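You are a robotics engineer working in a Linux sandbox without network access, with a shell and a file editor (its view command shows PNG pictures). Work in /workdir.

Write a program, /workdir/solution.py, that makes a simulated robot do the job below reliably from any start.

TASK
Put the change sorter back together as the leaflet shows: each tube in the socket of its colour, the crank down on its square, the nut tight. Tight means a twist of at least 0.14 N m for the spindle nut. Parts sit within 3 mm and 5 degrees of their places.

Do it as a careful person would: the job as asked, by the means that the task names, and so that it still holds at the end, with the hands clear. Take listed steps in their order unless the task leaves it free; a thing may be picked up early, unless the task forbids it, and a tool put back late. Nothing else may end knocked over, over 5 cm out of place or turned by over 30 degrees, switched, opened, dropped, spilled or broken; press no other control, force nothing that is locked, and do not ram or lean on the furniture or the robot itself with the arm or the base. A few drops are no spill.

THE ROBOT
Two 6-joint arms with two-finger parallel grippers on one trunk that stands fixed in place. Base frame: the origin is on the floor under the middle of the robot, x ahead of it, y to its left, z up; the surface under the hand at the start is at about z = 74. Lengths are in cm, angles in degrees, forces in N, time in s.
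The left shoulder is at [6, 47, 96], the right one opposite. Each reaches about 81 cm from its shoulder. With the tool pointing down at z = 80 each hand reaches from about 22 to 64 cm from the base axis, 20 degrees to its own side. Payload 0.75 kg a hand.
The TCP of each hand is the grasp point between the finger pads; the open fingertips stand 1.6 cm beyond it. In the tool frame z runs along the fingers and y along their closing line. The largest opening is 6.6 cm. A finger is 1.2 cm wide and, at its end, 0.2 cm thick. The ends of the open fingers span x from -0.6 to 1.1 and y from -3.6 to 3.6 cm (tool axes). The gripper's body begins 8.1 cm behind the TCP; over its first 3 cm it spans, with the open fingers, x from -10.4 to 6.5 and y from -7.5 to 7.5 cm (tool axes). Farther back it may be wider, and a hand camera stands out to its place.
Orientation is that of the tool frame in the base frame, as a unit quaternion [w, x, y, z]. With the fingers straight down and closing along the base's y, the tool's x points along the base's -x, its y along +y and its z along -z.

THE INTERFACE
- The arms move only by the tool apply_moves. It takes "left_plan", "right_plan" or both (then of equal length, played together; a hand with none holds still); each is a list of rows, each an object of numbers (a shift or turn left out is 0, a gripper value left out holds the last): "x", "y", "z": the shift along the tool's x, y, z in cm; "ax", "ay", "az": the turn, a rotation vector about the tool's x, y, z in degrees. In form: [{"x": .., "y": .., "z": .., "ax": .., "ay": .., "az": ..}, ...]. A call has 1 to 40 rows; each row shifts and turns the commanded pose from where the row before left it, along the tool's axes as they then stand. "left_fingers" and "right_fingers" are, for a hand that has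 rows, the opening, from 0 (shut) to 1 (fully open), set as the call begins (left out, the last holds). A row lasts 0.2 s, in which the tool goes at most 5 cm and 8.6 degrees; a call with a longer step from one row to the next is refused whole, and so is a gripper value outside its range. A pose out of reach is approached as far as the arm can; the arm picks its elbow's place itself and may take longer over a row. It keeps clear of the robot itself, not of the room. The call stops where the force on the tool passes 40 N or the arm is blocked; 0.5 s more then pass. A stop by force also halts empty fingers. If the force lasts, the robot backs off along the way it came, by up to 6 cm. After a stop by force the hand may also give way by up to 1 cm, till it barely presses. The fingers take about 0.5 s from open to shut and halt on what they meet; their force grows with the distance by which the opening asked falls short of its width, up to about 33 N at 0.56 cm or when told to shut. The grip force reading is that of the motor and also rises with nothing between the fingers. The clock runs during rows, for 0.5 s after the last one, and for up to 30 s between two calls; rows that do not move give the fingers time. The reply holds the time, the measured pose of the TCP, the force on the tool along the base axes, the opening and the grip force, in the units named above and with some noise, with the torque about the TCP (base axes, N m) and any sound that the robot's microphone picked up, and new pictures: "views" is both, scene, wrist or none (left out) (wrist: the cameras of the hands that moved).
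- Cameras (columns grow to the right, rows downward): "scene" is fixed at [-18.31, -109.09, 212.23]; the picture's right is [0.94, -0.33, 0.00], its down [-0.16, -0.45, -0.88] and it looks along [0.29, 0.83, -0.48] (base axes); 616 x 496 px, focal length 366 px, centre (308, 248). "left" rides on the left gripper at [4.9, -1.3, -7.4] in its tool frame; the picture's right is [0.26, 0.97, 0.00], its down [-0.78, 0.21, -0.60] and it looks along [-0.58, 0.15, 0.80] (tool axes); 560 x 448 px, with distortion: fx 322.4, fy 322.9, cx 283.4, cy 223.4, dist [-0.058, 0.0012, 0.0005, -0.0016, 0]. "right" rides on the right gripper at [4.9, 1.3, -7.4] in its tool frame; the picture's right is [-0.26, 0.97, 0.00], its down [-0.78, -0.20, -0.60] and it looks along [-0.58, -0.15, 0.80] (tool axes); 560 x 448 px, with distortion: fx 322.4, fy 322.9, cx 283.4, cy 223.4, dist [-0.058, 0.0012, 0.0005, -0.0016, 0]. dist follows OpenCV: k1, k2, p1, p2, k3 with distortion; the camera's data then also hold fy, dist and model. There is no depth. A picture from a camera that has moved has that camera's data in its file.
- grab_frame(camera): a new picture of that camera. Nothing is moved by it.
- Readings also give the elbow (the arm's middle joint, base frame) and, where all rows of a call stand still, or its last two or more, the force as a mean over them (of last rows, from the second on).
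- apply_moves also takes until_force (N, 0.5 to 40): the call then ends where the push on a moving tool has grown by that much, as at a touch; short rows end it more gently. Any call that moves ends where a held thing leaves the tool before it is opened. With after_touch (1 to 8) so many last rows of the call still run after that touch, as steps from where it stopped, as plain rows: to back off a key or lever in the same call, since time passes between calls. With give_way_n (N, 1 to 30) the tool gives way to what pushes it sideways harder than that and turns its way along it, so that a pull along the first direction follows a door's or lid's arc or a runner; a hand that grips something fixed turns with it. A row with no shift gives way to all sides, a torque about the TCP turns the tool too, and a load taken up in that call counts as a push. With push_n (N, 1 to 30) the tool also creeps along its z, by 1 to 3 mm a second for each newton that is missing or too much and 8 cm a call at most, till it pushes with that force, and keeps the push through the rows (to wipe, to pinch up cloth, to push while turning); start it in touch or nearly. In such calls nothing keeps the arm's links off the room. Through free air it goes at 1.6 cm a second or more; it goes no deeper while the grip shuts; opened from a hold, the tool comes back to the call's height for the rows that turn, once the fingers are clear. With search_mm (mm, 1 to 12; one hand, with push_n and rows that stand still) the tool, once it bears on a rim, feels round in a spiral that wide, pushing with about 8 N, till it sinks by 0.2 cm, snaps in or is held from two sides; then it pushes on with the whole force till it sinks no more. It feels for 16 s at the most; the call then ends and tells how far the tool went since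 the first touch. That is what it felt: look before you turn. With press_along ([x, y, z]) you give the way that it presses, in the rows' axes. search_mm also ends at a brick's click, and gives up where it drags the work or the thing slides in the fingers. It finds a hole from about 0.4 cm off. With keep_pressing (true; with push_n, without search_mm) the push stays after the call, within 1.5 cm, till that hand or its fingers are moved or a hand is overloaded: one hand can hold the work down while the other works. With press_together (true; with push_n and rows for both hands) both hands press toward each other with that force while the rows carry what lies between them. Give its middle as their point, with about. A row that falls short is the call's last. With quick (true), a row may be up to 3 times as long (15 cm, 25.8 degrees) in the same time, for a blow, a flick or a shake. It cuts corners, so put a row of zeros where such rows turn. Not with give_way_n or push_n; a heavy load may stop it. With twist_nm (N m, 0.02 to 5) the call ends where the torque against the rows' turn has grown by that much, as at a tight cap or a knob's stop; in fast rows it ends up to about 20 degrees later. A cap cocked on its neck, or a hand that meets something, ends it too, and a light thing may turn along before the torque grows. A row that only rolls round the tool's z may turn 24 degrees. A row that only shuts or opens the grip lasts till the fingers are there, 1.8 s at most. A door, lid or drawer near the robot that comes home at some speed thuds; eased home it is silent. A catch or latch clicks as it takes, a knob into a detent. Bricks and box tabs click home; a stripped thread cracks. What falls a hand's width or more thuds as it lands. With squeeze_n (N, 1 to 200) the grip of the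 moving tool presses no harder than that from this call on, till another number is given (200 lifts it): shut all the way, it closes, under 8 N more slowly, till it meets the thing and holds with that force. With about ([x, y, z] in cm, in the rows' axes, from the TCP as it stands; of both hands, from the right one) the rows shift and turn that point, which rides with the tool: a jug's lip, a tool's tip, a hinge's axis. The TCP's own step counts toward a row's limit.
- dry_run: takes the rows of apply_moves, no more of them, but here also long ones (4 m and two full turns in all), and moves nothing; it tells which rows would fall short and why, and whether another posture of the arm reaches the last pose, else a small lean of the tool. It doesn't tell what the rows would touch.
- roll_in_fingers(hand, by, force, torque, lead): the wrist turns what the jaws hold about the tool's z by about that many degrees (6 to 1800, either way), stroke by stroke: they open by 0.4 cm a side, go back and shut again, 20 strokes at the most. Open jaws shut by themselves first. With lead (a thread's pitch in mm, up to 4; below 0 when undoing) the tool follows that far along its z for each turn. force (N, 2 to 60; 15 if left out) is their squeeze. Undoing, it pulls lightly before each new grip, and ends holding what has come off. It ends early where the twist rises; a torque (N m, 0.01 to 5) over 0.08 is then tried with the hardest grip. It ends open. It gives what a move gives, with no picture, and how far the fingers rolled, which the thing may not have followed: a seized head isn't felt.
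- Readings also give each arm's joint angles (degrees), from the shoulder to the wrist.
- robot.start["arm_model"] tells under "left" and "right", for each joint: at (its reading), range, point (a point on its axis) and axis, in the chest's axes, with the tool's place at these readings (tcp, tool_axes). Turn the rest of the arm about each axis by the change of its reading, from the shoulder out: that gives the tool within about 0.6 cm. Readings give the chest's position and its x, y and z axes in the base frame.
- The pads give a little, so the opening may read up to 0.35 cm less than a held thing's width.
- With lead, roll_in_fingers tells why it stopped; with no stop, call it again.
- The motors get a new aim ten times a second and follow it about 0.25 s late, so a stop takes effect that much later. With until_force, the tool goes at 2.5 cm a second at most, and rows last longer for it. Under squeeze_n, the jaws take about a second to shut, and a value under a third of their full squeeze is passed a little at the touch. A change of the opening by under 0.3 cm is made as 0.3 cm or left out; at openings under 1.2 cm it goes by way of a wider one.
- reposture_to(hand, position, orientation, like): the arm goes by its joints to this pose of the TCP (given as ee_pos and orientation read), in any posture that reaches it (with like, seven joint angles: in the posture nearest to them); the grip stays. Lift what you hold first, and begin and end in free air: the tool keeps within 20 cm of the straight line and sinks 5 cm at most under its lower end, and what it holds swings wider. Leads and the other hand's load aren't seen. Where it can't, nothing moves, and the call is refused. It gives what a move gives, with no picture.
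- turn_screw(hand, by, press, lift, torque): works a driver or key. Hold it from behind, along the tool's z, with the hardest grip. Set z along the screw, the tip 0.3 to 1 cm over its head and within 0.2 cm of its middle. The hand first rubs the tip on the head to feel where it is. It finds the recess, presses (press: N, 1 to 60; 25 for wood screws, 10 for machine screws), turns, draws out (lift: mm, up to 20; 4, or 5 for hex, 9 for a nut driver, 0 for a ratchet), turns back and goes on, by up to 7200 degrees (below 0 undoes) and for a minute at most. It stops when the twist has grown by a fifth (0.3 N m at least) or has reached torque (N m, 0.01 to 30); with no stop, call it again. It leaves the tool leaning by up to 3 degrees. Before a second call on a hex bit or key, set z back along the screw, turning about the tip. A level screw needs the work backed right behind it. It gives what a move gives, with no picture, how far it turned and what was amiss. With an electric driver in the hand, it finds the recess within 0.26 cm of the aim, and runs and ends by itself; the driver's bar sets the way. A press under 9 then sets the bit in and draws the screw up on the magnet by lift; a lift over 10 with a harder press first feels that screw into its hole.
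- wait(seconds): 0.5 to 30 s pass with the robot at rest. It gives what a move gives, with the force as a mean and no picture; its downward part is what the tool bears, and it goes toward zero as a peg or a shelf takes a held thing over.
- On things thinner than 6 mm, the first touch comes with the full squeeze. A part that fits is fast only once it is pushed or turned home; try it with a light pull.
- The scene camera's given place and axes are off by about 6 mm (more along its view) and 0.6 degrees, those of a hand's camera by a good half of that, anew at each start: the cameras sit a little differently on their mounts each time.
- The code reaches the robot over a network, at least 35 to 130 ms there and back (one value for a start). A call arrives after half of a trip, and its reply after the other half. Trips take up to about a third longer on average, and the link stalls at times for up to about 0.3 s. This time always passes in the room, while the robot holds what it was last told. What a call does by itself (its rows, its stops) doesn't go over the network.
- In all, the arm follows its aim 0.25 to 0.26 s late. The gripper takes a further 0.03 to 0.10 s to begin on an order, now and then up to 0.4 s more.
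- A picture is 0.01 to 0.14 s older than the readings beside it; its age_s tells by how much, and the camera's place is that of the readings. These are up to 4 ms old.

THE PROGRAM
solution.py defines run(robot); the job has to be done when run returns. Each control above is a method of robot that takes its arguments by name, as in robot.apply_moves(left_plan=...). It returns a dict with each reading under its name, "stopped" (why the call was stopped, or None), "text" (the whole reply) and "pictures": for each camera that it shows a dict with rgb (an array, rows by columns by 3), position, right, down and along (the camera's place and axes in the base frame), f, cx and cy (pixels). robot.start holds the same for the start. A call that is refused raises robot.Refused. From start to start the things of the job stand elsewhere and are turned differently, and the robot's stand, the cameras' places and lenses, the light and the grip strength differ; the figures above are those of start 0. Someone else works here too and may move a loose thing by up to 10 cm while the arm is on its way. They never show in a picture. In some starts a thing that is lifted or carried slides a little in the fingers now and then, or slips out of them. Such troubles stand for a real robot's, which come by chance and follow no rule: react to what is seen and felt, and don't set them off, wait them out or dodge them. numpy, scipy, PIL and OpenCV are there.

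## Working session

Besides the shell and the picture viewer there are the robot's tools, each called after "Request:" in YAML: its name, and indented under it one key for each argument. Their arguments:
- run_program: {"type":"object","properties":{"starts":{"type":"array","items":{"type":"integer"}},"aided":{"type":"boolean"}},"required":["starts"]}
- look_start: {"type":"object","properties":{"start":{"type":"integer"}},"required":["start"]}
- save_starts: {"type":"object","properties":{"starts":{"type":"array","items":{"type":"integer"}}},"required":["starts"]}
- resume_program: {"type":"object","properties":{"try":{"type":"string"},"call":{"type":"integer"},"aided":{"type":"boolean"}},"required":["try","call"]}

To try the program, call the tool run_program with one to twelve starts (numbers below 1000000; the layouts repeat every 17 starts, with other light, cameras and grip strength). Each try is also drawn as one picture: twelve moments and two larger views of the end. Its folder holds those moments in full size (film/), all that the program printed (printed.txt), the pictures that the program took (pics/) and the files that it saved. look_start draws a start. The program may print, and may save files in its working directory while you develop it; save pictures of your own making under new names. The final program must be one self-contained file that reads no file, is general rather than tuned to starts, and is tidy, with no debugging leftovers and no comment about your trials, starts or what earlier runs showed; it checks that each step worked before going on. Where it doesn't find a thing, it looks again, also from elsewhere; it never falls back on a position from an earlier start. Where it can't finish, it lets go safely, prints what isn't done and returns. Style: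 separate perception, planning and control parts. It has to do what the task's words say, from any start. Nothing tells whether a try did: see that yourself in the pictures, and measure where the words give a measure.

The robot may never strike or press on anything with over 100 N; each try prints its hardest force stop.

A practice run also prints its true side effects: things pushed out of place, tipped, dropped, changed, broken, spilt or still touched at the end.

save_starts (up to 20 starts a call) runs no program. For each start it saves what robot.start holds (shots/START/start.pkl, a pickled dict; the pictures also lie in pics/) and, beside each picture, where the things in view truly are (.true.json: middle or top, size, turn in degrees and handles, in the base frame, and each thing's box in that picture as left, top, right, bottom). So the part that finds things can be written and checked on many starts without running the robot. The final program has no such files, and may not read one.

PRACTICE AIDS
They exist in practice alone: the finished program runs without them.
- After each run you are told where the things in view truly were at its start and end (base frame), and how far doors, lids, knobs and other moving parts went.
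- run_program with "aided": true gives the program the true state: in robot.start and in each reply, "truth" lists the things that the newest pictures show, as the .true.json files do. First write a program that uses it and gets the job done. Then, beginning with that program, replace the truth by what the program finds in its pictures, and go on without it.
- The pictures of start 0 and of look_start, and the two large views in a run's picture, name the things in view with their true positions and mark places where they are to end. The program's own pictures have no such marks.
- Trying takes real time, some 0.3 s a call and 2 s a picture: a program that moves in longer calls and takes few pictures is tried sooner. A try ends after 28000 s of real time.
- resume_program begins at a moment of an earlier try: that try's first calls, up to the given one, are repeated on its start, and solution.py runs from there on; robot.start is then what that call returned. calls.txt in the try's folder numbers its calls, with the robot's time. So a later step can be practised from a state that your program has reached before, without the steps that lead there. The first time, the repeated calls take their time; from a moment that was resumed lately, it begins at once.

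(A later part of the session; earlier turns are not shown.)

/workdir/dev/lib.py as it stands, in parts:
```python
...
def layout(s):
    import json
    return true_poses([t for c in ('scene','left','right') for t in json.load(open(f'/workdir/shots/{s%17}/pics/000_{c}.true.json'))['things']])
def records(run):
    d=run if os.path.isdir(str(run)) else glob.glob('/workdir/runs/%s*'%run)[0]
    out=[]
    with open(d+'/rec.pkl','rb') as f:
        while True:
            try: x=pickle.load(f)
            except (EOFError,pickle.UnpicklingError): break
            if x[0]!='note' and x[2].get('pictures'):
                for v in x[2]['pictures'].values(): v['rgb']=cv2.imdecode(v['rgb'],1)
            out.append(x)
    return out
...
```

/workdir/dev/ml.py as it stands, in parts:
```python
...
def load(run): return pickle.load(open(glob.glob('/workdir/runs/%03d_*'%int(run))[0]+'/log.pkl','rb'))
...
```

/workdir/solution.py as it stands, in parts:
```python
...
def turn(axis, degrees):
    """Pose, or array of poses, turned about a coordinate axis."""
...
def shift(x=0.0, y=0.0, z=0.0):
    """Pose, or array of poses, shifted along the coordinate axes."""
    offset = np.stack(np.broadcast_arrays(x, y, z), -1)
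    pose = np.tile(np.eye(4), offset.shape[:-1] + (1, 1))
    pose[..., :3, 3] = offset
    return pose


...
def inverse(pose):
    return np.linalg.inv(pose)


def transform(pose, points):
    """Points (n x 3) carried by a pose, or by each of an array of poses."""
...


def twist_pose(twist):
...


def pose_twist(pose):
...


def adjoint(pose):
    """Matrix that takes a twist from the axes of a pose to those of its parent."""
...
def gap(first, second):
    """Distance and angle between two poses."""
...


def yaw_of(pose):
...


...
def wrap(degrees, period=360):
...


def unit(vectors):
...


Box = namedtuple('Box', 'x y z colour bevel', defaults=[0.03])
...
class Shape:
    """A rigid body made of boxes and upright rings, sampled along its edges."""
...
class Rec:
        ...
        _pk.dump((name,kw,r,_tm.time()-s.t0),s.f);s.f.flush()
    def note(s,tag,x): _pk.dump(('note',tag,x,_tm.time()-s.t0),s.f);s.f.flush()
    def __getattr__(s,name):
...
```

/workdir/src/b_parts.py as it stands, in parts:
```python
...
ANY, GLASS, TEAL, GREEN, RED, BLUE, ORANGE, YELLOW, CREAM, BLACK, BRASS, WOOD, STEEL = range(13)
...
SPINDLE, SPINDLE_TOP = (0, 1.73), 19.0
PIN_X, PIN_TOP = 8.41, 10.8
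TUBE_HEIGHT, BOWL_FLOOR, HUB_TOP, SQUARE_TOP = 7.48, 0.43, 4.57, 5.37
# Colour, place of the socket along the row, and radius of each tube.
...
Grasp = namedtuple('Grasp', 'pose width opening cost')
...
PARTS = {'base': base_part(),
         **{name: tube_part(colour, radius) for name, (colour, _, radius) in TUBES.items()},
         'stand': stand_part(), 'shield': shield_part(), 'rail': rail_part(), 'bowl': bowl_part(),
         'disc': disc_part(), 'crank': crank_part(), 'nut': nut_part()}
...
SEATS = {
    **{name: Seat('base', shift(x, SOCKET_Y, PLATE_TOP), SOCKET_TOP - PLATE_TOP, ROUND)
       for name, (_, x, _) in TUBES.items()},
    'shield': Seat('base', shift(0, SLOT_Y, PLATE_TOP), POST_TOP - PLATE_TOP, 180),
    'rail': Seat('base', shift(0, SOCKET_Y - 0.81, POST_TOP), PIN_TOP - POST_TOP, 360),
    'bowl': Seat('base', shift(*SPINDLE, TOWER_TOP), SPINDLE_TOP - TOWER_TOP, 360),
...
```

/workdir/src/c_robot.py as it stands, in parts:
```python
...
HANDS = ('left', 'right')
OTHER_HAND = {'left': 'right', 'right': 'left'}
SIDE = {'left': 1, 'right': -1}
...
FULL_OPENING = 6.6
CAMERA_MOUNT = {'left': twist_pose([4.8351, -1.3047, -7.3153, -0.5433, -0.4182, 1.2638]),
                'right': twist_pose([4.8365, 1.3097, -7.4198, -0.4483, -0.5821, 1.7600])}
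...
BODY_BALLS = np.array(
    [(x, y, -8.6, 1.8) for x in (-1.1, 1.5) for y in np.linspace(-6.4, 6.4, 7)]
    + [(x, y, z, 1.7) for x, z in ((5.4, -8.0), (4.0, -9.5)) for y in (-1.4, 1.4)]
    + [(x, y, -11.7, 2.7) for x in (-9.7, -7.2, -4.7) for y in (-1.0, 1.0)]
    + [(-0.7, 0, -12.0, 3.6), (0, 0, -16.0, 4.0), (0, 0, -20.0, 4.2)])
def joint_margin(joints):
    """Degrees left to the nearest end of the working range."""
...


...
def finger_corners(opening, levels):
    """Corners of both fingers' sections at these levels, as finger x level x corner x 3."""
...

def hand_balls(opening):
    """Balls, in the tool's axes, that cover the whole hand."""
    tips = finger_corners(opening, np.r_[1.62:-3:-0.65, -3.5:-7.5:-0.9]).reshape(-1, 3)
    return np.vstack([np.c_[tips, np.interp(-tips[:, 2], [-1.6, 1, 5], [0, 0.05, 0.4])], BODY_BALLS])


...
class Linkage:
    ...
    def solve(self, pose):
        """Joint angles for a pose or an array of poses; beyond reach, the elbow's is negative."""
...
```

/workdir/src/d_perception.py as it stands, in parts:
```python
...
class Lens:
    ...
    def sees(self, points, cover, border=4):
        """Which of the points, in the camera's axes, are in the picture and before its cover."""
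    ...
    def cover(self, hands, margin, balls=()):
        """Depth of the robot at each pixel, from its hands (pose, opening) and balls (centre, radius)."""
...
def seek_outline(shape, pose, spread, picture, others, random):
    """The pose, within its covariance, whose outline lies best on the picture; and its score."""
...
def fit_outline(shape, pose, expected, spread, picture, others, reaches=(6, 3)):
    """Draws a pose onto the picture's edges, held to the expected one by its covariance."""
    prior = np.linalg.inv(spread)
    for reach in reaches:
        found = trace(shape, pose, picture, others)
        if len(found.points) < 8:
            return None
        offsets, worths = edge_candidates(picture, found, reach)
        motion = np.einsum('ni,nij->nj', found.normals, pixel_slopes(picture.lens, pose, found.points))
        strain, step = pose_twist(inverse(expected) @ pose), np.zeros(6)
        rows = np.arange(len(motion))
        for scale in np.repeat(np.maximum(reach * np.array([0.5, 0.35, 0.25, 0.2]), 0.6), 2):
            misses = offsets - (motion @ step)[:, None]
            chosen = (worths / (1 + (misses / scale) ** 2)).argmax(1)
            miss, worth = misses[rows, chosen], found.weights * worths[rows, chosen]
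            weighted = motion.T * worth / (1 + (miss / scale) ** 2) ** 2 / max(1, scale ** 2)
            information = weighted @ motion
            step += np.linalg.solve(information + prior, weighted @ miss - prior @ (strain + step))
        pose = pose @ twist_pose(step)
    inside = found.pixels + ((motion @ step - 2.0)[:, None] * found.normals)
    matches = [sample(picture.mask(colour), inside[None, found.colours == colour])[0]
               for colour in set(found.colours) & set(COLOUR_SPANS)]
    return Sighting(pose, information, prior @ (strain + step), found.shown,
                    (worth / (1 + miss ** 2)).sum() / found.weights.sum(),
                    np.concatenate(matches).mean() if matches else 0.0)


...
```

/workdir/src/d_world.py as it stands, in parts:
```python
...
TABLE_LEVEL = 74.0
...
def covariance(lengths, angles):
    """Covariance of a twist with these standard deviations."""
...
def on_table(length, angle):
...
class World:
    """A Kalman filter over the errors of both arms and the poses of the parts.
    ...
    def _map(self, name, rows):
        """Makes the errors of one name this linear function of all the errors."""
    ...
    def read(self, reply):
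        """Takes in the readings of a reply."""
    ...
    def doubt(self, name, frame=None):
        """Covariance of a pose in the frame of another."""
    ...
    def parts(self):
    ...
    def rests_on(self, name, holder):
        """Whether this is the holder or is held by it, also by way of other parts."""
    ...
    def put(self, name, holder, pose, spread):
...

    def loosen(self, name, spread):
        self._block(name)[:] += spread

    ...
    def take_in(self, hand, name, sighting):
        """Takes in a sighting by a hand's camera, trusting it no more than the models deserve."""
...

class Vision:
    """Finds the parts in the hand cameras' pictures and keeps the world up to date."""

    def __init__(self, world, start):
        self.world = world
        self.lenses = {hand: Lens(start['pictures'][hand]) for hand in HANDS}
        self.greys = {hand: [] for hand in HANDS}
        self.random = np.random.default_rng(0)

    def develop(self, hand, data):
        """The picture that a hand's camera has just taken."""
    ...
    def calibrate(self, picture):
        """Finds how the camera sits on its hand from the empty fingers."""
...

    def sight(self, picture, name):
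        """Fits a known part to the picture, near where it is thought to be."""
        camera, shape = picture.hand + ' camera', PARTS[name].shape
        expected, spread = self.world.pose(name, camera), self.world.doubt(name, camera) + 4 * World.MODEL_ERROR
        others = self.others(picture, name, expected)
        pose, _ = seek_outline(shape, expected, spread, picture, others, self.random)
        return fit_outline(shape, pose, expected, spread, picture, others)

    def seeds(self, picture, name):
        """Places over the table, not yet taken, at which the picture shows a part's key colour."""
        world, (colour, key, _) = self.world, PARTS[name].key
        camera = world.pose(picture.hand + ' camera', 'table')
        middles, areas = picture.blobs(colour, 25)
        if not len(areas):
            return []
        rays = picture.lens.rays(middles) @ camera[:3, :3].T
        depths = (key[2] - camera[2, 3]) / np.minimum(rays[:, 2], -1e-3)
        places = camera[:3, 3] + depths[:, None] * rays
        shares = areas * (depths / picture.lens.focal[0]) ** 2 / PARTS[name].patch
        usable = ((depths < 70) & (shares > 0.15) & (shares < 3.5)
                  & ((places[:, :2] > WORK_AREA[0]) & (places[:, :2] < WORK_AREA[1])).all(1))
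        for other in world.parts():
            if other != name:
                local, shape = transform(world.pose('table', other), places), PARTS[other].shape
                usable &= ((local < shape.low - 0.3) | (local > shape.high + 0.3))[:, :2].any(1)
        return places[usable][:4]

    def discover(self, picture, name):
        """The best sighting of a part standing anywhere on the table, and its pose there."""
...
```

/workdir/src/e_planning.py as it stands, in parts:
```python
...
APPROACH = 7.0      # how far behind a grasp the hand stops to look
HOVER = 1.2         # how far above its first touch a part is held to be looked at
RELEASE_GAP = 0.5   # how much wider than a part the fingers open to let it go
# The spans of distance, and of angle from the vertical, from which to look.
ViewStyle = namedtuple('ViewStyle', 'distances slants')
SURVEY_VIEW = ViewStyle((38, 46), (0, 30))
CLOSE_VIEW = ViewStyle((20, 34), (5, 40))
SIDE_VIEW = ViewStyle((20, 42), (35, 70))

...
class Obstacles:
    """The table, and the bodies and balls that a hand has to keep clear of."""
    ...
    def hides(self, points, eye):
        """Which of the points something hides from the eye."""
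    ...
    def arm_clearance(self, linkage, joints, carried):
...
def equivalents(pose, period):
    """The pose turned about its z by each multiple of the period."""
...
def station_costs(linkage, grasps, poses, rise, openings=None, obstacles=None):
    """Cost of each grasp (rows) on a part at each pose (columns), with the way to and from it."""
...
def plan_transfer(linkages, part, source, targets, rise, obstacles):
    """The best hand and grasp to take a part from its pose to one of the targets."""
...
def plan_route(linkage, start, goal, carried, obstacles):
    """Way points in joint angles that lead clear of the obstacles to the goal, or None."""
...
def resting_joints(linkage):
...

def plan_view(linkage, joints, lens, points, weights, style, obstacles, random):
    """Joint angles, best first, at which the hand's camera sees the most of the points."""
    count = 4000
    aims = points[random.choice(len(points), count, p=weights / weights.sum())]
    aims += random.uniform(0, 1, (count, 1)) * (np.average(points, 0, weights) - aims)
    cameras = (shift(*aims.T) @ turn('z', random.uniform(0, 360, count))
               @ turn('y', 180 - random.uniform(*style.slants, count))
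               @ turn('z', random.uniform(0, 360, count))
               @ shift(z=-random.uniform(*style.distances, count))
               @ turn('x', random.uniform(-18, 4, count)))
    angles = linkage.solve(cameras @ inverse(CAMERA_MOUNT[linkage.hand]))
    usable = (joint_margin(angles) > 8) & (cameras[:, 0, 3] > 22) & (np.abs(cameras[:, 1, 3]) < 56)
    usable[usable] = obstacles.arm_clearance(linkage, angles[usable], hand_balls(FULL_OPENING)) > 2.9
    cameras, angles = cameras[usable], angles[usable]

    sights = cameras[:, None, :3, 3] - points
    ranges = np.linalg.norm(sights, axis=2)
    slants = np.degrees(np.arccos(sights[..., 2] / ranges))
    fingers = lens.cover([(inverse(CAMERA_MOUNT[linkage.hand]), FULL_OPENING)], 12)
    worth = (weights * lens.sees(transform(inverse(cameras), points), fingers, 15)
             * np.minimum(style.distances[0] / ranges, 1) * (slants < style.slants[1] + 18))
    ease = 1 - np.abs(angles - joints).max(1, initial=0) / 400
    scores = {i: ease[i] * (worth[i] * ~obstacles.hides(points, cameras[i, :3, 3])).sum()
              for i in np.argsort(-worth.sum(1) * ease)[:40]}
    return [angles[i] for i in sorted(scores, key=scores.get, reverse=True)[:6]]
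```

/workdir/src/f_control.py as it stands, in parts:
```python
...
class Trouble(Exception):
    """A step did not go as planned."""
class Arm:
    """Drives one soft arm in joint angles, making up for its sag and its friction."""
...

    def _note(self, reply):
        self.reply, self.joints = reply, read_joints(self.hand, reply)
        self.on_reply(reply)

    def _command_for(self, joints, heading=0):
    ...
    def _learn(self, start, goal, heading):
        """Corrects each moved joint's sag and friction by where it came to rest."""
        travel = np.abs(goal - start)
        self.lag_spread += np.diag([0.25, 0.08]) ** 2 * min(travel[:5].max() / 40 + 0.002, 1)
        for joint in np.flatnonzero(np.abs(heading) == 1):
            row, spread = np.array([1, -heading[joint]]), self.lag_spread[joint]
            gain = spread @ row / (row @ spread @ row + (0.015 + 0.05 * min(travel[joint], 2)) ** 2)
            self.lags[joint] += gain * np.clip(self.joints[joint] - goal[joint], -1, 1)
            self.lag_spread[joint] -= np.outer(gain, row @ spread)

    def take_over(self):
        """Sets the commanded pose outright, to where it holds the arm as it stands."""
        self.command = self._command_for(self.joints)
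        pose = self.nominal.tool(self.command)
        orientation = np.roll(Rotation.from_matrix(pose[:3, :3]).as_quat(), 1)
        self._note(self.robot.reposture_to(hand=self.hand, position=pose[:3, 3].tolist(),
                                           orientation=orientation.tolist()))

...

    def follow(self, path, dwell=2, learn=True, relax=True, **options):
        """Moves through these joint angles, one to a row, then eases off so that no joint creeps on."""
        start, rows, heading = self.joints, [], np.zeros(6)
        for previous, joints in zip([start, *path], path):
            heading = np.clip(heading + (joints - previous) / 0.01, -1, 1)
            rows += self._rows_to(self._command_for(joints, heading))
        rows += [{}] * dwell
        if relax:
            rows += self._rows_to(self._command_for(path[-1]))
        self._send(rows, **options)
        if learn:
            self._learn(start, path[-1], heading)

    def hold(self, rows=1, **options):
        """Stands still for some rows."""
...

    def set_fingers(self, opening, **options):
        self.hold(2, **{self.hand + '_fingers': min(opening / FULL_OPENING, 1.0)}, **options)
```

View /workdir/v/a.png

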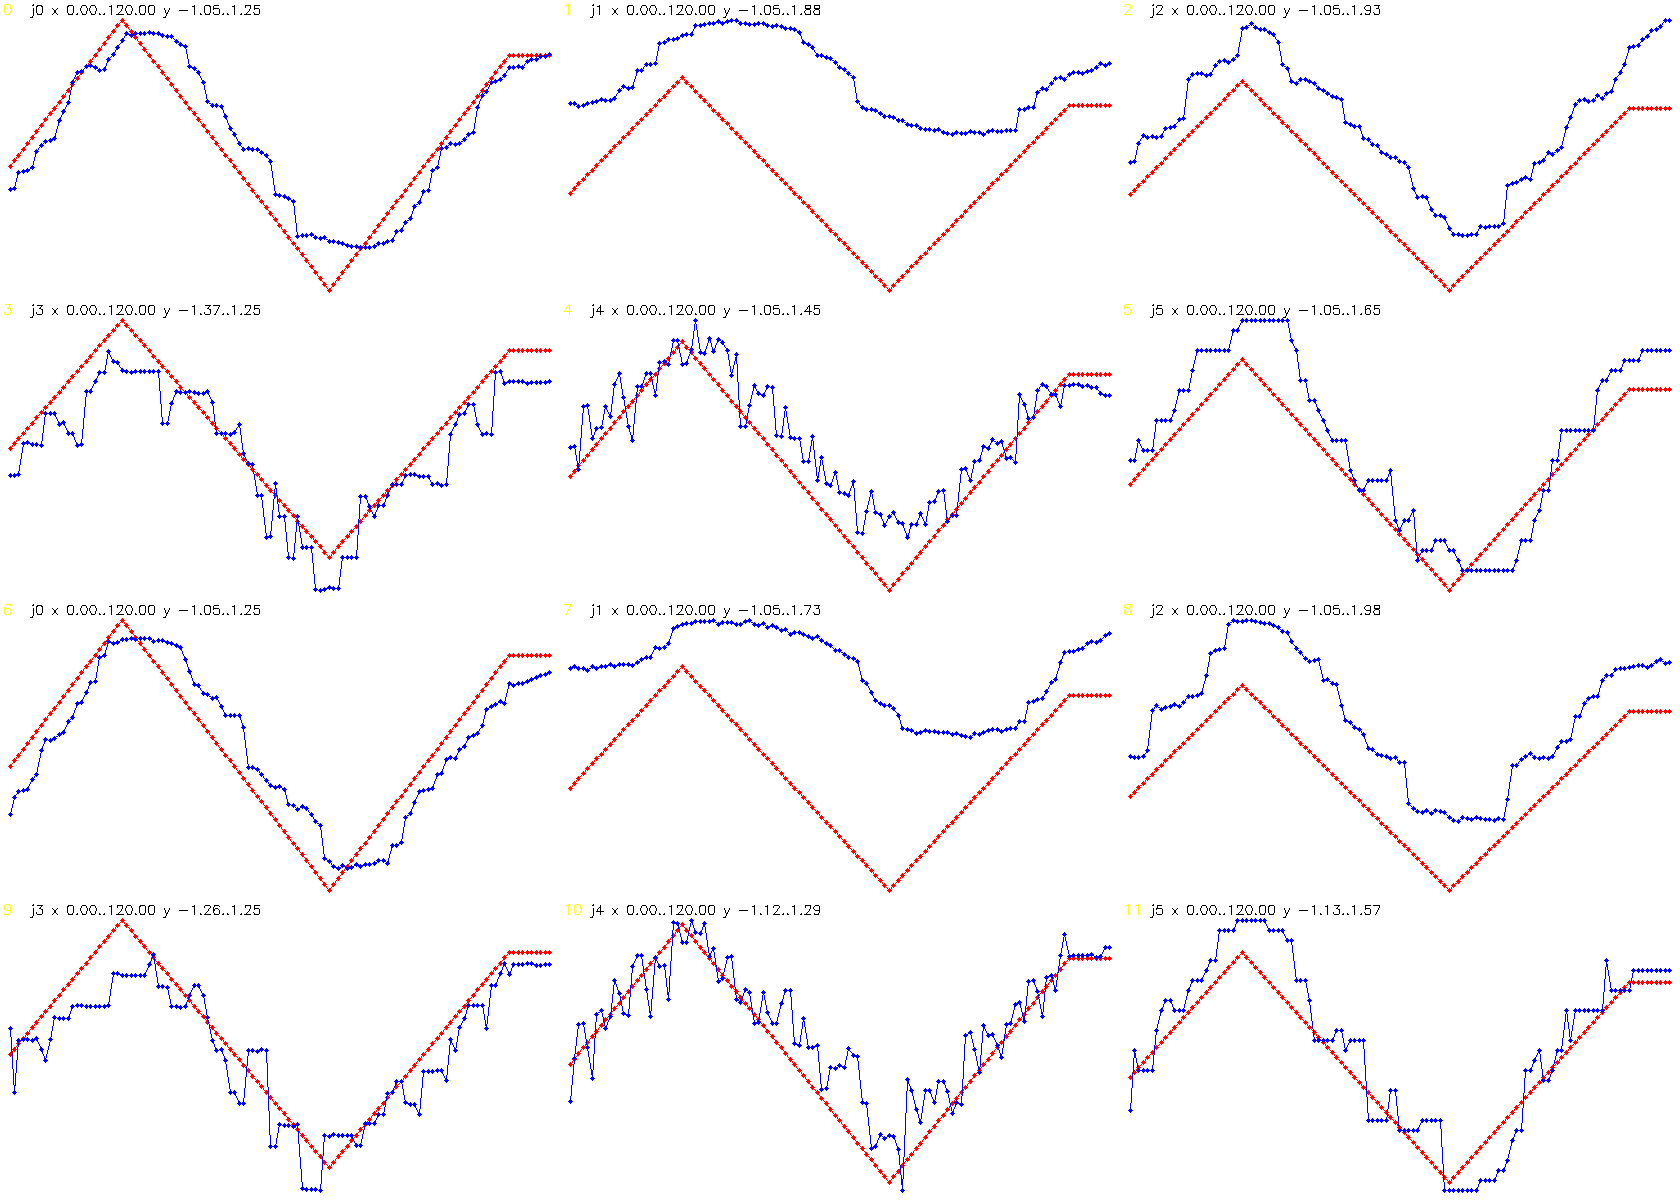

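```bash
cd /workdir
python3 - <<'E'
p='/workdir/src/d_world.py';s=open(p).read()
a=s.index("    def sight(self, picture, name):");b=s.index("    def seeds(")
s=s[:a]+'''    def sight(self, picture, name, slack=0):
        """Fits a known part to the picture, near where it is thought to be."""
        camera, shape = picture.hand + ' camera', PARTS[name].shape
        expected = self.world.pose(name, camera)
        spread = self.world.doubt(name, camera) + 4 * World.MODEL_ERROR + slack
        others = self.others(picture, name, expected)
        pose, score = seek_outline(shape, expected, spread, picture, others, self.random)
        return fit_outline(shape, pose, expected, spread, picture, others) if np.isfinite(score) else None

    def track(self, picture, name):
        """Follows a part; tells if it is where it should be, or None if the picture cannot tell."""
        world = self.world
        if np.linalg.norm(world.pose(name, picture.hand + ' camera')[:3, 3]) > 62:
            return None
        seen = self.sight(picture, name)
        if seen is None or seen.shown < 0.12:
            return None
        if seen.edges < 0.58 or not is_good(seen):
            slack = on_table(0.8, 6) if world.holders[name] == 'table' else covariance(0.35, 5)
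            loose = self.sight(picture, name, slack)
            if is_good(loose) and loose.shown > 0.3 and loose.edges > seen.edges + 0.09:
                world.loosen(name, slack)
                seen = loose
        self.log.append((picture.hand, name, seen))
        if is_good(seen):
            world.take_in(picture.hand, name, seen)
            return True
        return False if seen.shown > 0.55 else None

'''+s[b:]
s+='''
    def find(self, picture, name):
        """Seeks a part anywhere on the table; tells if it was found."""
        world, seen = self.world, self.discover(picture, name)
        if not (is_good(seen) and seen.colours > 0.7 and seen.shown > (0.5 if name == 'base' else 0.8)):
            return False
        pose = world.pose(picture.hand + ' camera', 'table') @ seen.pose
        world.put(name, 'table', shift(*pose[:2, 3]) @ turn('z', yaw_of(pose)), on_table(20, 30))
        world.take_in(picture.hand, name, seen)
        if name == 'stand' and 'shield' not in world.poses:
            world.put('shield', 'stand', shift(z=STAND_FLOOR), covariance((0.3, 0.05, 0.03), (2, 0.3, 0.5)))
        return True

    def update(self, pictures):
        """Follows the known parts and seeks the missing ones; returns the names of those seen."""
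        world, verdicts = self.world, {}
        for picture in pictures:
            for name in sorted(PARTS, key=lambda name: -PARTS[name].patch):
                if name in world.poses:
                    verdicts.setdefault(name, []).append(self.track(picture, name))
                elif name != 'shield' and (name == 'base' or 'base' in world.poses):
                    verdicts.setdefault(name, []).append(self.find(picture, name) or None)
        for name, verdict in verdicts.items():
            self.misses[name] = 0 if any(verdict) else self.misses[name] + verdict.count(False)
        return {name for name, verdict in verdicts.items() if any(verdict)}
'''
s=s.replace('''class Vision:''','''def is_good(seen):
    return seen is not None and seen.edges > 0.42 and seen.colours > 0.5


class Vision:''')
s=s.replace("        self.random = np.random.default_rng(0)\n","        self.misses = dict.fromkeys(PARTS, 0)\n        self.random = np.random.default_rng(0)\n        self.log = []\n")
s=s.replace('''    def loosen(self''','''    def forget(self, name):
        del self.holders[name], self.poses[name]

    def loosen(self''')
open(p,'w').write(s)
p='/workdir/src/d_perception.py';s=open(p).read()
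s=s.replace("np.concatenate(matches).mean() if matches else 0.0)","np.concatenate(matches).mean() if matches else 0.6)")
open(p,'w').write(s)
p='/workdir/src/b_parts.py';s=open(p).read()
s=s.replace("TUBE_HEIGHT, BOWL_FLOOR, HUB_TOP, SQUARE_TOP = 7.48, 0.43, 4.57, 5.37","TUBE_HEIGHT, STAND_FLOOR, BOWL_FLOOR, HUB_TOP, SQUARE_TOP = 7.48, 0.4, 0.43, 4.57, 5.37")
open(p,'w').write(s)
p='/workdir/src/f_control.py';s=open(p).read()
s=s.replace("min(travel[:5].max() / 40 + 0.002, 1)","min(travel[:5].max() / 40 + 0.004, 1)").replace("(0.015 + 0.05 * min(travel[joint], 2)) ** 2)","0.17 ** 2)")
s=s.replace("np.diag([0.25, 0.08]) ** 2 * min","np.diag([0.2, 0.06]) ** 2 * min")
s=s.replace("(joints - previous) / 0.01, -1, 1)","(joints - previous) / 0.12, -1, 1)").replace("dwell=2, learn","dwell=1, learn")
open(p,'w').write(s)

p='/workdir/src/e_planning.py';s=open(p).read()
a=s.index("def plan_view(")
s=s[:a]+'''def plan_view(linkage, joints, lens, points, weights, style, obstacles, random, across=None):
    """Joint angles, best first, at which the hand's camera sees the most of the points.

    With across, the place of another camera, views that cross its line of sight are preferred.
    """
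    count, middle = 5000, np.average(points, 0, weights)
    aims = points[random.choice(len(points), count, p=weights / weights.sum())]
    aims += random.uniform(0, 1, (count, 1)) * (middle - aims)
    cameras = (shift(*aims.T) @ turn('z', random.uniform(0, 360, count))
               @ turn('y', 180 - random.uniform(*style.slants, count))
               @ turn('z', random.uniform(0, 360, count))
               @ shift(z=-random.uniform(*style.distances, count))
               @ turn('x', random.uniform(-18, 4, count)))
    mount = CAMERA_MOUNT[linkage.hand]
    angles = linkage.solve(cameras @ inverse(mount))
    usable = (joint_margin(angles) > 8) & (cameras[:, 0, 3] > 22) & (np.abs(cameras[:, 1, 3]) < 58)
    usable[usable] = obstacles.arm_clearance(linkage, angles[usable], hand_balls(FULL_OPENING)) > 2.9
    angles = angles[usable]
    if style.may_stay and obstacles.arm_clearance(linkage, joints, hand_balls(FULL_OPENING)) > 2.0:
        angles = np.vstack([angles, joints])
    cameras = linkage.tool(angles) @ mount

    sights = cameras[:, None, :3, 3] - points
    ranges = np.linalg.norm(sights, axis=2)
    slants = np.degrees(np.arccos(sights[..., 2] / ranges))
    fingers = lens.cover([(inverse(mount), FULL_OPENING)], 12)
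    worth = (weights * lens.sees(transform(inverse(cameras), points), fingers, 15)
             * np.minimum(style.distances[0] / ranges, 1) * (slants < style.slants[1] + 18))
    travel = np.abs(angles - joints).max(1, initial=0)
    ease = np.where(travel > 0, 1 - travel / 500, 1.2)
    if across is not None:
        crossing = np.cross(unit(cameras[:, :3, 3] - middle), unit(across - middle))
        ease *= 0.3 + np.linalg.norm(crossing, axis=1)
    scores = {i: ease[i] * (worth[i] * ~obstacles.hides(points, cameras[i, :3, 3])).sum()
              for i in np.argsort(-worth.sum(1) * ease)[:60]}
    return [angles[i] for i in sorted(scores, key=scores.get, reverse=True)[:6]]
'''
s=s.replace("""ViewStyle = namedtuple('ViewStyle', 'distances slants')
SURVEY_VIEW = ViewStyle((38, 46), (0, 30))
CLOSE_VIEW = ViewStyle((20, 34), (5, 40))
SIDE_VIEW = ViewStyle((20, 42), (35, 70))""","""ViewStyle = namedtuple('ViewStyle', 'distances slants may_stay')
SURVEY_VIEW = ViewStyle((38, 46), (0, 30), False)
CLOSE_VIEW = ViewStyle((22, 36), (5, 35), False)
SIDE_VIEW = ViewStyle((20, 42), (35, 75), True)""")
open(p,'w').write(s)
E
cat > src/g_job.py <<'E'


# =============================================================================
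# Control: both arms, with their cameras, among the parts
# =============================================================================

class Workbench:
    """Looks, and moves either hand clear of everything that is known to be on the table."""

    UNSEEN = Shape(9, Box((20, 95), (-70, 70), (0, SPINDLE_TOP + 0.5), GLASS))
    LEAFLET = Shape(9, Box((70, 100), (-60, 18), (0, 27), GLASS))

    def __init__(self, robot):
        self.robot = robot
        self.world = World(robot.start)
        self.vision = Vision(self.world, robot.start)
        self.arms = {hand: Arm(robot, hand, self.world.read) for hand in HANDS}
        self.random = np.random.default_rng(1)
        self.surveyed = False

    def held(self, hand):
        return [name for name in self.world.parts() if self.world.holders[name] == hand]

    def obstacles(self, hand=None, without=()):
        """What is in the way of a hand; with no hand, the things alone."""
        world, table = self.world, self.world.pose('table')
        bodies = [(PARTS[name].shape, world.pose(name)) for name in world.parts()
                  if name not in without and world.holders[name] != hand]
        bodies += [(self.LEAFLET, table)] + [(self.UNSEEN, table)] * (not self.surveyed)
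        balls = None
        if hand:
            other = OTHER_HAND[hand]
            balls = world.linkages[other].balls(world.joints[other], hand_balls(world.openings[other], coarse=True))
        return Obstacles(table[2, 3], bodies, balls)

    def carried(self, hand, opening=None):
        """Balls, in the tool's axes, that cover a hand and what it holds."""
        balls = [hand_balls(max(opening or 0, self.world.openings[hand]))]
        for name in self.held(hand):
            points = transform(self.world.pose(name, hand), PARTS[name].shape.samples)
            balls.append(np.c_[points, np.full(len(points), 0.2)])
        return np.vstack(balls)

    def look(self, *hands):
        """Takes and reads pictures; returns the names of the parts that were seen."""
        reply = self.robot.apply_moves(views='wrist', **{hand + '_plan': [{}] for hand in hands})
        for arm in self.arms.values():
            arm.note(reply)
        for name in self.held('left') + self.held('right'):
            self.world.loosen(name, covariance(0.03, 0.4))
        self.pictures = [self.vision.develop(hand, reply['pictures'][hand]) for hand in hands]
        if not self.surveyed:
            for picture in self.pictures:
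                self.vision.calibrate(picture)
        return self.vision.update(self.pictures)

    def travel(self, hand, goal, opening=None, yield_way=True):
        """Takes an arm round the obstacles to these joint angles; tells if there was a way."""
        arm, linkage, other = self.arms[hand], self.world.linkages[hand], OTHER_HAND[hand]
        carried, obstacles = self.carried(hand, opening), self.obstacles(hand)
        crowded = Obstacles(0, [], obstacles.balls).arm_clearance(linkage, goal, carried) < 1.0
        route = None if crowded else plan_route(linkage, arm.joints, goal, carried, obstacles)
        if route is None:
            return (yield_way and self.travel(other, resting_joints(self.world.linkages[other]), yield_way=False)
                    and self.travel(hand, goal, opening, yield_way=False))
        path = []
        for first, second in zip([arm.joints, *route], route):
            if np.abs(second - first).max() > 0.01:
                line = linkage.line(first, second, 3.8, 7.0)
                path += [(first + line[0]) / 2, *line[:-1], (np.vstack([first, line])[-2] + second) / 2, second]
        fingers = {} if opening is None else {hand + '_fingers': opening / FULL_OPENING}
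        arm.follow(path or [goal], **fingers)
        return True

    def glide(self, hand, pose, step=1.5, **options):
        """Moves a tool straight to a pose."""
        linkage, start = self.world.linkages[hand], self.world.pose(hand)
        twist = pose_twist(inverse(start) @ pose)
        count = int(np.max(np.divide(gap(start, pose), [step, 3 * step]))) + 1
        path = linkage.solve(np.array([start @ twist_pose(twist * (i + 1) / count) for i in range(count)]))
        if joint_margin(path).min() < -4:
            raise Trouble(f'the {hand} hand cannot reach far enough')
        self.arms[hand].follow(path, **options)

    def settle(self, hand, pose, tolerance, point=(0, 0, 0), tries=3):
        """Glides to a pose, and corrects until a point of the tool is near enough its place."""
        for _ in range(tries):
            self.glide(hand, pose)
            if gap(pose @ shift(*point), self.world.pose(hand) @ shift(*point))[0] < tolerance:
                break

    def view(self, hand, points, weights, style, across=None, opening=FULL_OPENING):
        """Brings a hand's camera to where it sees the points; tells if it got there."""
        views = plan_view(self.world.linkages[hand], self.arms[hand].joints, self.vision.lenses[hand],
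                          points, weights, style, self.obstacles(hand), self.random, across)
        return any(joints is self.arms[hand].joints or np.allclose(joints, self.arms[hand].joints)
                   or self.travel(hand, joints, opening, yield_way=False) for joints in views)

    def rest(self, hand):
        return self.travel(hand, resting_joints(self.world.linkages[hand]))

    def survey(self, names, least_views=0):
        """Looks over the table from changing places until these parts are found."""
        world = self.world
        spots = np.array([(x, y, TABLE_LEVEL + 2) for x in np.arange(24, 82, 4) for y in np.arange(-52, 58, 4)])
        coverage = np.zeros(len(spots))
        for count in range(24):
            if count >= least_views and all(name in world.poses for name in names):
                return
            hand = HANDS[count // 3 % 2]
            if count % 3 == 0:
                self.rest(OTHER_HAND[hand])
            weights = 0.3 ** coverage * (spots[:, 1] * SIDE[hand] > -8) + 1e-9
            if 'base' not in world.poses:
                weights *= 1 + 5 * (np.abs(spots[:, 1]) < 14)
            self.view(hand, spots, weights, SURVEY_VIEW, opening=FULL_OPENING - 1.2 * (count % 2))
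            self.look(hand)
            for name in world.parts():
                if self.vision.misses[name] >= 2 and world.holders.get(name) == 'table':
                    self.lose(name)
            camera = world.pose(hand + ' camera')
            local = transform(inverse(camera), spots)
            ranges = np.linalg.norm(local, axis=1)
            coverage += (self.pictures[0].lens.sees(local, self.pictures[0].cover, 25) * np.minimum(45 / ranges, 1) ** 2
                         * (camera[2, 3] - spots[:, 2] > 0.66 * ranges))
        raise Trouble('not found: ' + ', '.join(name for name in names if name not in world.poses))

    def lose(self, name):
        """Forgets where a part and all on it are."""
        for other in [other for other in self.world.parts() if self.world.rests_on(other, name)]:
            self.world.forget(other)
            self.vision.misses[other] = 0

    def inspect(self, hand, name, style=CLOSE_VIEW):
        """Looks closely at a part; tells if it was seen."""
        points = transform(self.world.pose(name), PARTS[name].shape.samples)
        points = points[::len(points) // 80 + 1]
        return self.view(hand, points, np.ones(len(points)), style) and name in self.look(hand)


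# =============================================================================
# Control: the steps of the job
# =============================================================================

class Assembly:
    """Takes each part to its seat."""

    def __init__(self, bench):
        self.bench, self.world = bench, bench.world

    def prepare(self):
        bench = self.bench
        for arm in bench.arms.values():
            arm.take_over()
        bench.look(*HANDS)
        bench.survey(PARTS, least_views=6)
        bench.surveyed = True

    def seat_pose(self, name):
        return self.world.pose(SEATS[name].host) @ SEATS[name].pose

    def plan(self, name):
        seat, world = SEATS[name], self.world
        return plan_transfer(world.linkages.values(), PARTS[name], world.pose(name),
                             equivalents(self.seat_pose(name), seat.turns), seat.travel + HOVER,
                             self.bench.obstacles(without=[name]))

    def pick(self, name, transfer):
        """Takes hold of a part and lifts it clear."""
        bench, world, hand, grasp = self.bench, self.world, transfer.hand, transfer.grasp
        arm = bench.arms[hand]
        world.spin(name, yaw_of(inverse(world.pose(name)) @ transfer.source))

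        def tool(back):
            return world.pose(name) @ grasp.pose @ shift(z=-back)

        if not bench.travel(hand, world.linkages[hand].solve(tool(APPROACH)), grasp.opening):
            raise Trouble(f'no way to the {name}')
        for back in (3.5, 0):
            if name not in bench.look(hand):
                raise Trouble(f'the {name} is not where it was')
            bench.settle(hand, tool(back), 0.15)
        miss = pose_twist(world.pose(name, hand) @ grasp.pose) * [1, 0, 1, 0, 1, 0]
        arm.set_fingers(0)
        note('grip', name, arm.opening, grasp.width, pose_twist(world.pose(name, hand) @ grasp.pose))
        if not grasp.width - 0.45 < arm.opening < grasp.width + 0.3:
            raise Trouble(f'the fingers missed the {name}')
        carry = adjoint(grasp.pose)
        world.put(name, hand, twist_pose(miss) @ inverse(grasp.pose),
                  carry @ covariance((0.15, 0.08, 0.15), (2, 3, 2)) @ carry.T)
        bench.glide(hand, shift(z=4.0) @ world.pose(hand), 1.0)
        bench.look(hand)

    def tool_for(self, name, place):
        """The pose of the tool that puts the held part at this place."""
        return place @ self.world.pose(self.world.holders[name], name)

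    def bring(self, name):
        """Carries the held part over its seat and brings the other camera to watch."""
        bench, world, seat = self.bench, self.world, SEATS[name]
        hand = world.holders[name]
        linkage, other = world.linkages[hand], OTHER_HAND[hand]
        grasp = Grasp(world.pose(hand, name), 0, 0, 0)
        turns = np.arange(0, 360, seat.turns)
        costs = station_costs(linkage, [grasp], self.seat_pose(name) @ turn('z', turns), seat.travel + HOVER,
                              np.array([max(world.openings[hand] + RELEASE_GAP, 1.3)]), bench.obstacles(without=[name]))
        self.target = seat.pose @ turn('z', turns[costs.argmin()])
        note('bring', name, costs.min())
        if not bench.travel(hand, linkage.solve(self.tool_at(name, seat.travel + 2 * HOVER))):
            raise Trouble(f'no way to the seat of the {name}')
        bench.look(hand)
        bench.glide(hand, self.tool_at(name, seat.travel + HOVER))
        self.watch(name, other)

    def watch(self, name, observer):
        bench, world = self.bench, self.world
        own = transform(world.pose(name), PARTS[name].shape.samples)
        base = transform(world.pose('base'), PARTS['base'].shape.samples)
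        own, base = own[::len(own) // 60 + 1], base[::len(base) // 90 + 1]
        nearness = 1 / (3 + np.linalg.norm(base - world.pose(name)[:3, 3], axis=1)) ** 2
        return bench.view(observer, np.vstack([own, base]), np.r_[np.full(len(own), 1 / len(own)), nearness / nearness.sum()],
                          SIDE_VIEW, world.pose(OTHER_HAND[observer] + ' camera')[:3, 3])

    def tool_at(self, name, height, aside=(0, 0)):
        return self.tool_for(name, self.world.pose(SEATS[name].host) @ self.target @ shift(*aside, height))

    def offset(self, name):
        """The part's twist from its place."""
        return pose_twist(inverse(self.target) @ self.world.pose(name, SEATS[name].host))

    def insert(self, name):
        bench, world, seat = self.bench, self.world, SEATS[name]
        hand = world.holders[name]
        for attempt in range(12):
            bench.look(*HANDS)
            note('hover', name, self.offset(name), np.sqrt(np.diag(world.doubt(name, seat.host))))
            bench.settle(hand, self.tool_at(name, seat.travel + 0.4), 0.12, world.pose(name, hand)[:3, 3])
            if attempt == 0:
                continue
            bench.glide(hand, self.tool_at(name, max(seat.travel - 0.7, 0)), 0.3, learn=False)
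            note('peck', name, self.offset(name))
            if self.offset(name)[2] < seat.travel - 0.4:
                break
        else:
            raise Trouble(f'the {name} does not go in')
        bench.glide(hand, self.tool_at(name, -0.3), 0.5, learn=False)
        bench.look(*HANDS)
        note('down', name, self.offset(name))

    def release(self, name):
        bench, world, seat = self.bench, self.world, SEATS[name]
        hand = world.holders[name]
        bench.arms[hand].set_fingers(max(world.openings[hand] + RELEASE_GAP + 0.2, 1.3))
        world.put(name, seat.host, self.target, covariance(0.1, 1.5))
        bench.glide(hand, world.pose(hand) @ shift(z=-APPROACH), 1.0)
        bench.look(*HANDS)
        note('seated', name, self.offset(name))

    def fit(self, name):
        transfer = self.plan(name)
        if transfer.hand is None:
            raise Trouble(f'no grasp for the {name}')
        self.pick(name, transfer)
        self.bring(name)
        checkpoint('hover ' + name)
        self.insert(name)
        self.release(name)
E
python3 - <<'E'
p='/workdir/src/f_control.py';s=open(p).read()
s=s.replace("self._note(","self.note(").replace("def _note(","def note(")
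s=s.replace("        self.on_reply(reply)\n","        self.opening = reply[self.hand + '_gripper_width']\n        self.on_reply(reply)\n")
s=s.replace("self.hold(2, **{self.hand + '_fingers'","self.hold(3, **{self.hand + '_fingers'")
open(p,'w').write(s)
p='/workdir/src/c_robot.py';s=open(p).read()
s=s.replace('''def hand_balls(opening):
    """Balls, in the tool's axes, that cover the whole hand."""
''','''def hand_balls(opening, coarse=False):
    """Balls, in the tool's axes, that cover the whole hand."""
    if coarse:
        return np.vstack([np.c_[finger_corners(opening, np.array([0.8, -2, -5])).mean(2).reshape(-1, 3), [0.9, 1.8, 2.5] * 2],
                          BODY_BALLS])
''')
open(p,'w').write(s)
p='/workdir/src/d_world.py';s=open(p).read()
s=s.replace('''    def forget(self, name):''','''    def spin(self, name, degrees):
        """Turns a symmetric part's frame about its z."""
        change = turn('z', degrees)
        self.poses[name] = self.poses[name] @ change
        self._map(name, adjoint(inverse(change)) @ np.eye(len(self.spread))[self.slots[name]])

    def forget(self, name):''')
open(p,'w').write(s)
E
cat > dev/rec.py <<'E'

# ---- dev only: recorder, checkpoints
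import pickle as _pk, time as _tm, os as _os, glob as _gl, traceback as _tb, copy as _cp
np.set_printoptions(precision=2,suppress=True,linewidth=200)
class Rec:
    def __init__(s,robot):
        s._r=robot;s.Refused=robot.Refused;s.start=robot.start;s.n=0;s.f=open('rec.pkl','wb');s.t0=_tm.time();s._put('start',{},robot.start)
    def _put(s,name,kw,r):
        r=dict(r);s.clock=r.get('clock',0);s.last=r
        if r.get('pictures'): r['pictures']={k:{**v,'rgb':cv2.imencode('.png',v['rgb'],[cv2.IMWRITE_PNG_COMPRESSION,1])[1]} for k,v in r['pictures'].items()}
        _pk.dump((name,kw,r,_tm.time()-s.t0),s.f);s.f.flush()
    def note(s,tag,x): _pk.dump(('note',tag,x,_tm.time()-s.t0),s.f);s.f.flush()
    def __getattr__(s,name):
        def call(**kw):
            s.n+=1;r=getattr(s._r,name)(**kw);s._put(name,kw,r);return r
        return call
_G={}
def _fmt(x):
    if isinstance(x,np.ndarray) and x.shape==(6,): return '[%.2f %.2f %.2f | %.1f %.1f %.1f]'%(*x[:3],*np.degrees(x[3:]))
    return '%.2f'%x if isinstance(x,float) else str(x)
def note(*a):
    r=_G['robot'];open('log.txt','a').write('%3d %4.0f '%(r.n,r.clock)+' '.join(map(_fmt,a))+'\n')
def _plain(o,skip=()):
    return {k:v for k,v in o.__dict__.items() if k not in skip}
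def _state():
    j=_G['job'];b=j.bench;w=b.world
    return dict(world=_plain(w,['linkages']),errors={h:w.linkages[h].errors for h in HANDS},vision=_plain(b.vision,['world','lenses','log']),
      lenses={h:_plain(b.vision.lenses[h]) for h in HANDS},arms={h:_plain(b.arms[h],['robot','on_reply','nominal','reply']) for h in HANDS},
      bench=_plain(b,['robot','world','vision','arms','pictures']),job=_plain(j,['bench','world']))
def _restore(robot,S):
    class R0: pass
    r0=R0();r0.start=dict(robot.start);r0.start['pictures']={h:dict(f=1,cx=1,cy=1,rgb=np.zeros((2,2,3))) for h in HANDS}
    b=Workbench(r0);j=Assembly(b);b.robot=robot;w=b.world;w.__dict__.update(S['world']);b.vision.__dict__.update(S['vision']);b.__dict__.update(S['bench']);j.__dict__.update(S['job'])
    for h in HANDS: w.linkages[h].errors=S['errors'][h];b.vision.lenses[h].__dict__.update(S['lenses'][h]);b.arms[h].__dict__.update(S['arms'][h]);b.arms[h].robot=robot
    return j
def checkpoint(tag):
    r=_G['robot'];_pk.dump(_state(),open('cp_%d.pkl'%r.n,'wb'));note('CHECKPOINT',tag)
_look0=Workbench.look
def _look(self,*hands):
    self.vision.log=[];r=_look0(self,*hands);rb=_G['robot'];w=self.world
    rb.note('look',dict(n=rb.n,state=_state(),log=[(h,n,tuple(s)) for h,n,s in self.vision.log]))
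    open('looks.txt','a').write('%3d '%rb.n+' '.join('%s:%s %.2f/%.2f/%.2f%s'%(h[0],n[:4],s.shown,s.edges,s.colours,'' if is_good(s) else '!') for h,n,s in self.vision.log)+'\n')
    return r
Workbench.look=_look
def begin(robot,resume=None):
    robot=_G['robot']=Rec(robot)
    if resume:
        robot.n=resume[1];j=_restore(robot,_pk.load(open(_gl.glob('/workdir/runs/%s*'%resume[0])[0]+'/cp_%d.pkl'%resume[1],'rb')))
    else: j=Assembly(Workbench(robot))
    _G['job']=j;return j
E
cat > dev/e11.py <<'E'
def run(robot):
    j=begin(robot)
    try:
        j.prepare();checkpoint('surveyed')
        for n in j.world.parts(): T=j.world.pose(n);note(n,T[:3,3],yaw_of(T))
        for n in list(SEATS)[:4]: j.fit(n);checkpoint('done '+n)
    except Exception: note(_tb.format_exc())
E
cat > dev/mk.sh <<'E'
#!/bin/sh
cd /workdir; cat src/*.py dev/rec.py $1 > solution.py; python3 -c "import ast;ast.parse(open('solution.py').read())"
E
chmod +x dev/mk.sh; dev/mk.sh dev/e11.py
cat > dev/p4.py <<'E'
from lib import *
# offline: sequential survey on logs with the real update()
for s in map(int,sys.argv[1:]):
    V=views(glob.glob('/workdir/runs/01[234]_start%d'%s)[0]);w=World(V[0][1]);vis=Vision(w,V[0][1]);L=layout(s);t0=time.time();when={}
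    for k,(h,r) in enumerate(V):
        w.read(r);p=vis.develop(h,r['pictures'][h]);vis.calibrate(p);vis.update([p])
        for n in w.parts():
            when.setdefault(n,k)
            if vis.misses[n]>=2 and w.holders[n]=='table' and n!='stand': print('   lose',n,k);w.forget(n);vis.misses[n]=0
    out=''
    for n in PARTS:
        if n not in w.poses: out+=' %s MISSING'%n[:4];continue
        D=inverse(L[n])@w.pose(n);a=wrap(yaw_of(D),PARTS[n].symmetry) if PARTS[n].symmetry>20 else 0
        out+=' %s@%d %.1f'%(n[:4],when[n],np.linalg.norm(D[:2,3]))+(' yaw%.0f'%a if abs(a)>3 else '')
    print(s,out,'z %.2f %.0fs'%(w.pose('table')[2,3],time.time()-t0),flush=True)
E
(python3 dev/p4.py $(seq 17 25) > /tmp/a.txt & python3 dev/p4.py $(seq 26 34) > /tmp/b.txt; wait); cat /tmp/a.txt /tmp/b.txt
```

```text
17  base@0 0.2 quar@2 0.3 dime@1 0.2 nick@2 0.3 penn@2 0.2 stan@3 0.2 shie@3 0.2 rail@3 0.3 bowl@0 0.2 disc@10 0.1 cran@0 0.2 nut@0 0.1 z 73.96 6s
18  base@0 0.8 quar@0 0.6 dime@1 0.9 nick@1 0.8 penn@1 1.0 stan@1 0.8 shie@1 0.8 rail@1 0.7 bowl@0 0.5 disc@10 0.4 cran@0 0.5 nut@0 0.6 z 73.67 5s
19  base@1 0.9 quar@2 0.7 dime@4 0.5 nick@2 0.5 penn@1 0.7 stan@2 0.7 shie@2 0.6 rail@3 0.4 bowl@7 1.1 disc@8 1.2 cran@7 1.0 nut@7 1.2 z 73.85 7s
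20  base@1 0.4 quar@2 0.5 dime@1 0.5 nick@3 0.6 penn@1 0.5 stan@1 0.4 shie@1 0.4 rail@1 0.5 bowl@7 0.3 disc@7 0.3 cran@2 0.5 nut@6 0.4 z 73.75 5s
21  base@1 0.8 quar@2 0.5 dime@3 0.5 nick@1 0.5 penn@2 0.6 stan@2 0.9 shie@2 0.7 rail@1 0.6 bowl@7 1.4 disc@8 1.6 cran@7 1.2 nut@7 1.6 z 73.82 5s
22  base@0 0.7 quar@3 0.9 dime@1 0.6 nick@2 0.5 penn@0 0.6 stan@1 0.7 shie@1 0.7 rail@1 0.6 bowl@0 1.0 disc@7 1.2 cran@0 0.7 nut@0 0.9 z 73.64 5s
23  base@0 0.4 quar@1 0.4 dime@0 0.4 nick@1 0.3 penn@2 0.2 stan@1 0.2 shie@1 0.3 rail@1 0.3 bowl@7 0.5 disc@7 0.6 cran@7 0.5 nut@0 0.5 z 73.69 6s
24  base@0 0.0 quar@2 0.1 dime@4 0.1 nick@1 0.0 penn@1 0.1 stan@1 0.1 shie@1 0.1 rail@1 0.0 bowl@7 0.2 disc@7 0.2 cran@0 0.2 nut@0 0.1 z 73.83 6s
25  base@4 0.7 quar@4 0.6 dime@4 0.5 nick@5 0.6 penn@4 0.7 stan@4 0.5 shie@4 0.5 rail@4 0.5 bowl@7 0.8 disc@7 0.5 cran@6 0.5 nut@7 0.5 z 73.67 4s
26  base@0 0.2 quar@2 0.2 dime@1 0.2 nick@2 0.3 penn@1 0.2 stan@2 0.1 shie@2 0.2 rail@1 0.1 bowl@0 0.5 disc@8 0.7 cran@0 0.4 nut@0 0.5 z 73.90 5s
27  base@1 0.3 quar@1 0.4 dime@3 0.3 nick@1 0.4 penn@7 0.2 stan@1 0.5 shie@1 0.3 rail@2 0.4 bowl@7 0.2 disc@7 0.1 cran@7 0.1 nut@4 0.3 z 73.98 6s
28  base@1 0.5 quar@1 0.7 dime@1 0.6 nick@1 0.5 penn@1 0.5 stan@1 0.5 shie@1 0.4 rail@1 0.7 bowl@7 0.6 disc@7 0.6 cran@8 0.4 nut@7 0.6 z 74.17 5s
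29  base@1 0.3 quar@1 0.4 dime@1 0.5 nick@1 0.5 penn@1 0.5 stan@1 0.5 shie@1 0.5 rail@1 0.5 bowl@7 0.2 disc@7 0.1 cran@3 0.2 nut@1 0.3 z 74.55 5s
30  base@0 0.5 quar@2 0.8 dime@1 0.5 nick@1 0.4 penn@3 0.4 stan@1 0.7 shie@1 0.6 rail@2 0.6 bowl@0 0.8 disc@7 0.8 cran@1 0.4 nut@0 0.7 z 73.85 5s
31  base@0 0.5 quar@1 0.7 dime@2 1.1 nick@0 0.6 penn@2 1.2 stan@1 0.8 shie@1 0.8 rail@1 0.8 bowl@0 0.2 disc@7 0.3 cran@0 0.1 nut@0 0.3 z 73.82 5s
32  base@0 0.6 quar@1 0.8 dime@1 0.8 nick@1 0.9 penn@1 0.7 stan@5 1.1 shie@5 1.1 rail@1 0.8 bowl@0 0.6 disc@0 0.5 cran@3 0.3 nut@0 0.4 z 73.71 4s
33  base@1 0.3 quar@1 0.4 dime@1 0.4 nick@1 0.4 penn@1 0.4 stan@2 0.4 shie@2 0.3 rail@1 0.4 bowl@7 0.2 disc@7 0.1 cran@7 0.2 nut@7 0.2 z 73.95 5s
34  base@2 0.2 quar@2 0.1 dime@2 0.1 nick@2 0.4 penn@2 0.1 stan@3 0.2 shie@3 0.1 rail@2 0.1 bowl@3 0.3 disc@7 0.3 cran@7 0.4 nut@2 0.4 z 74.16 5s
```

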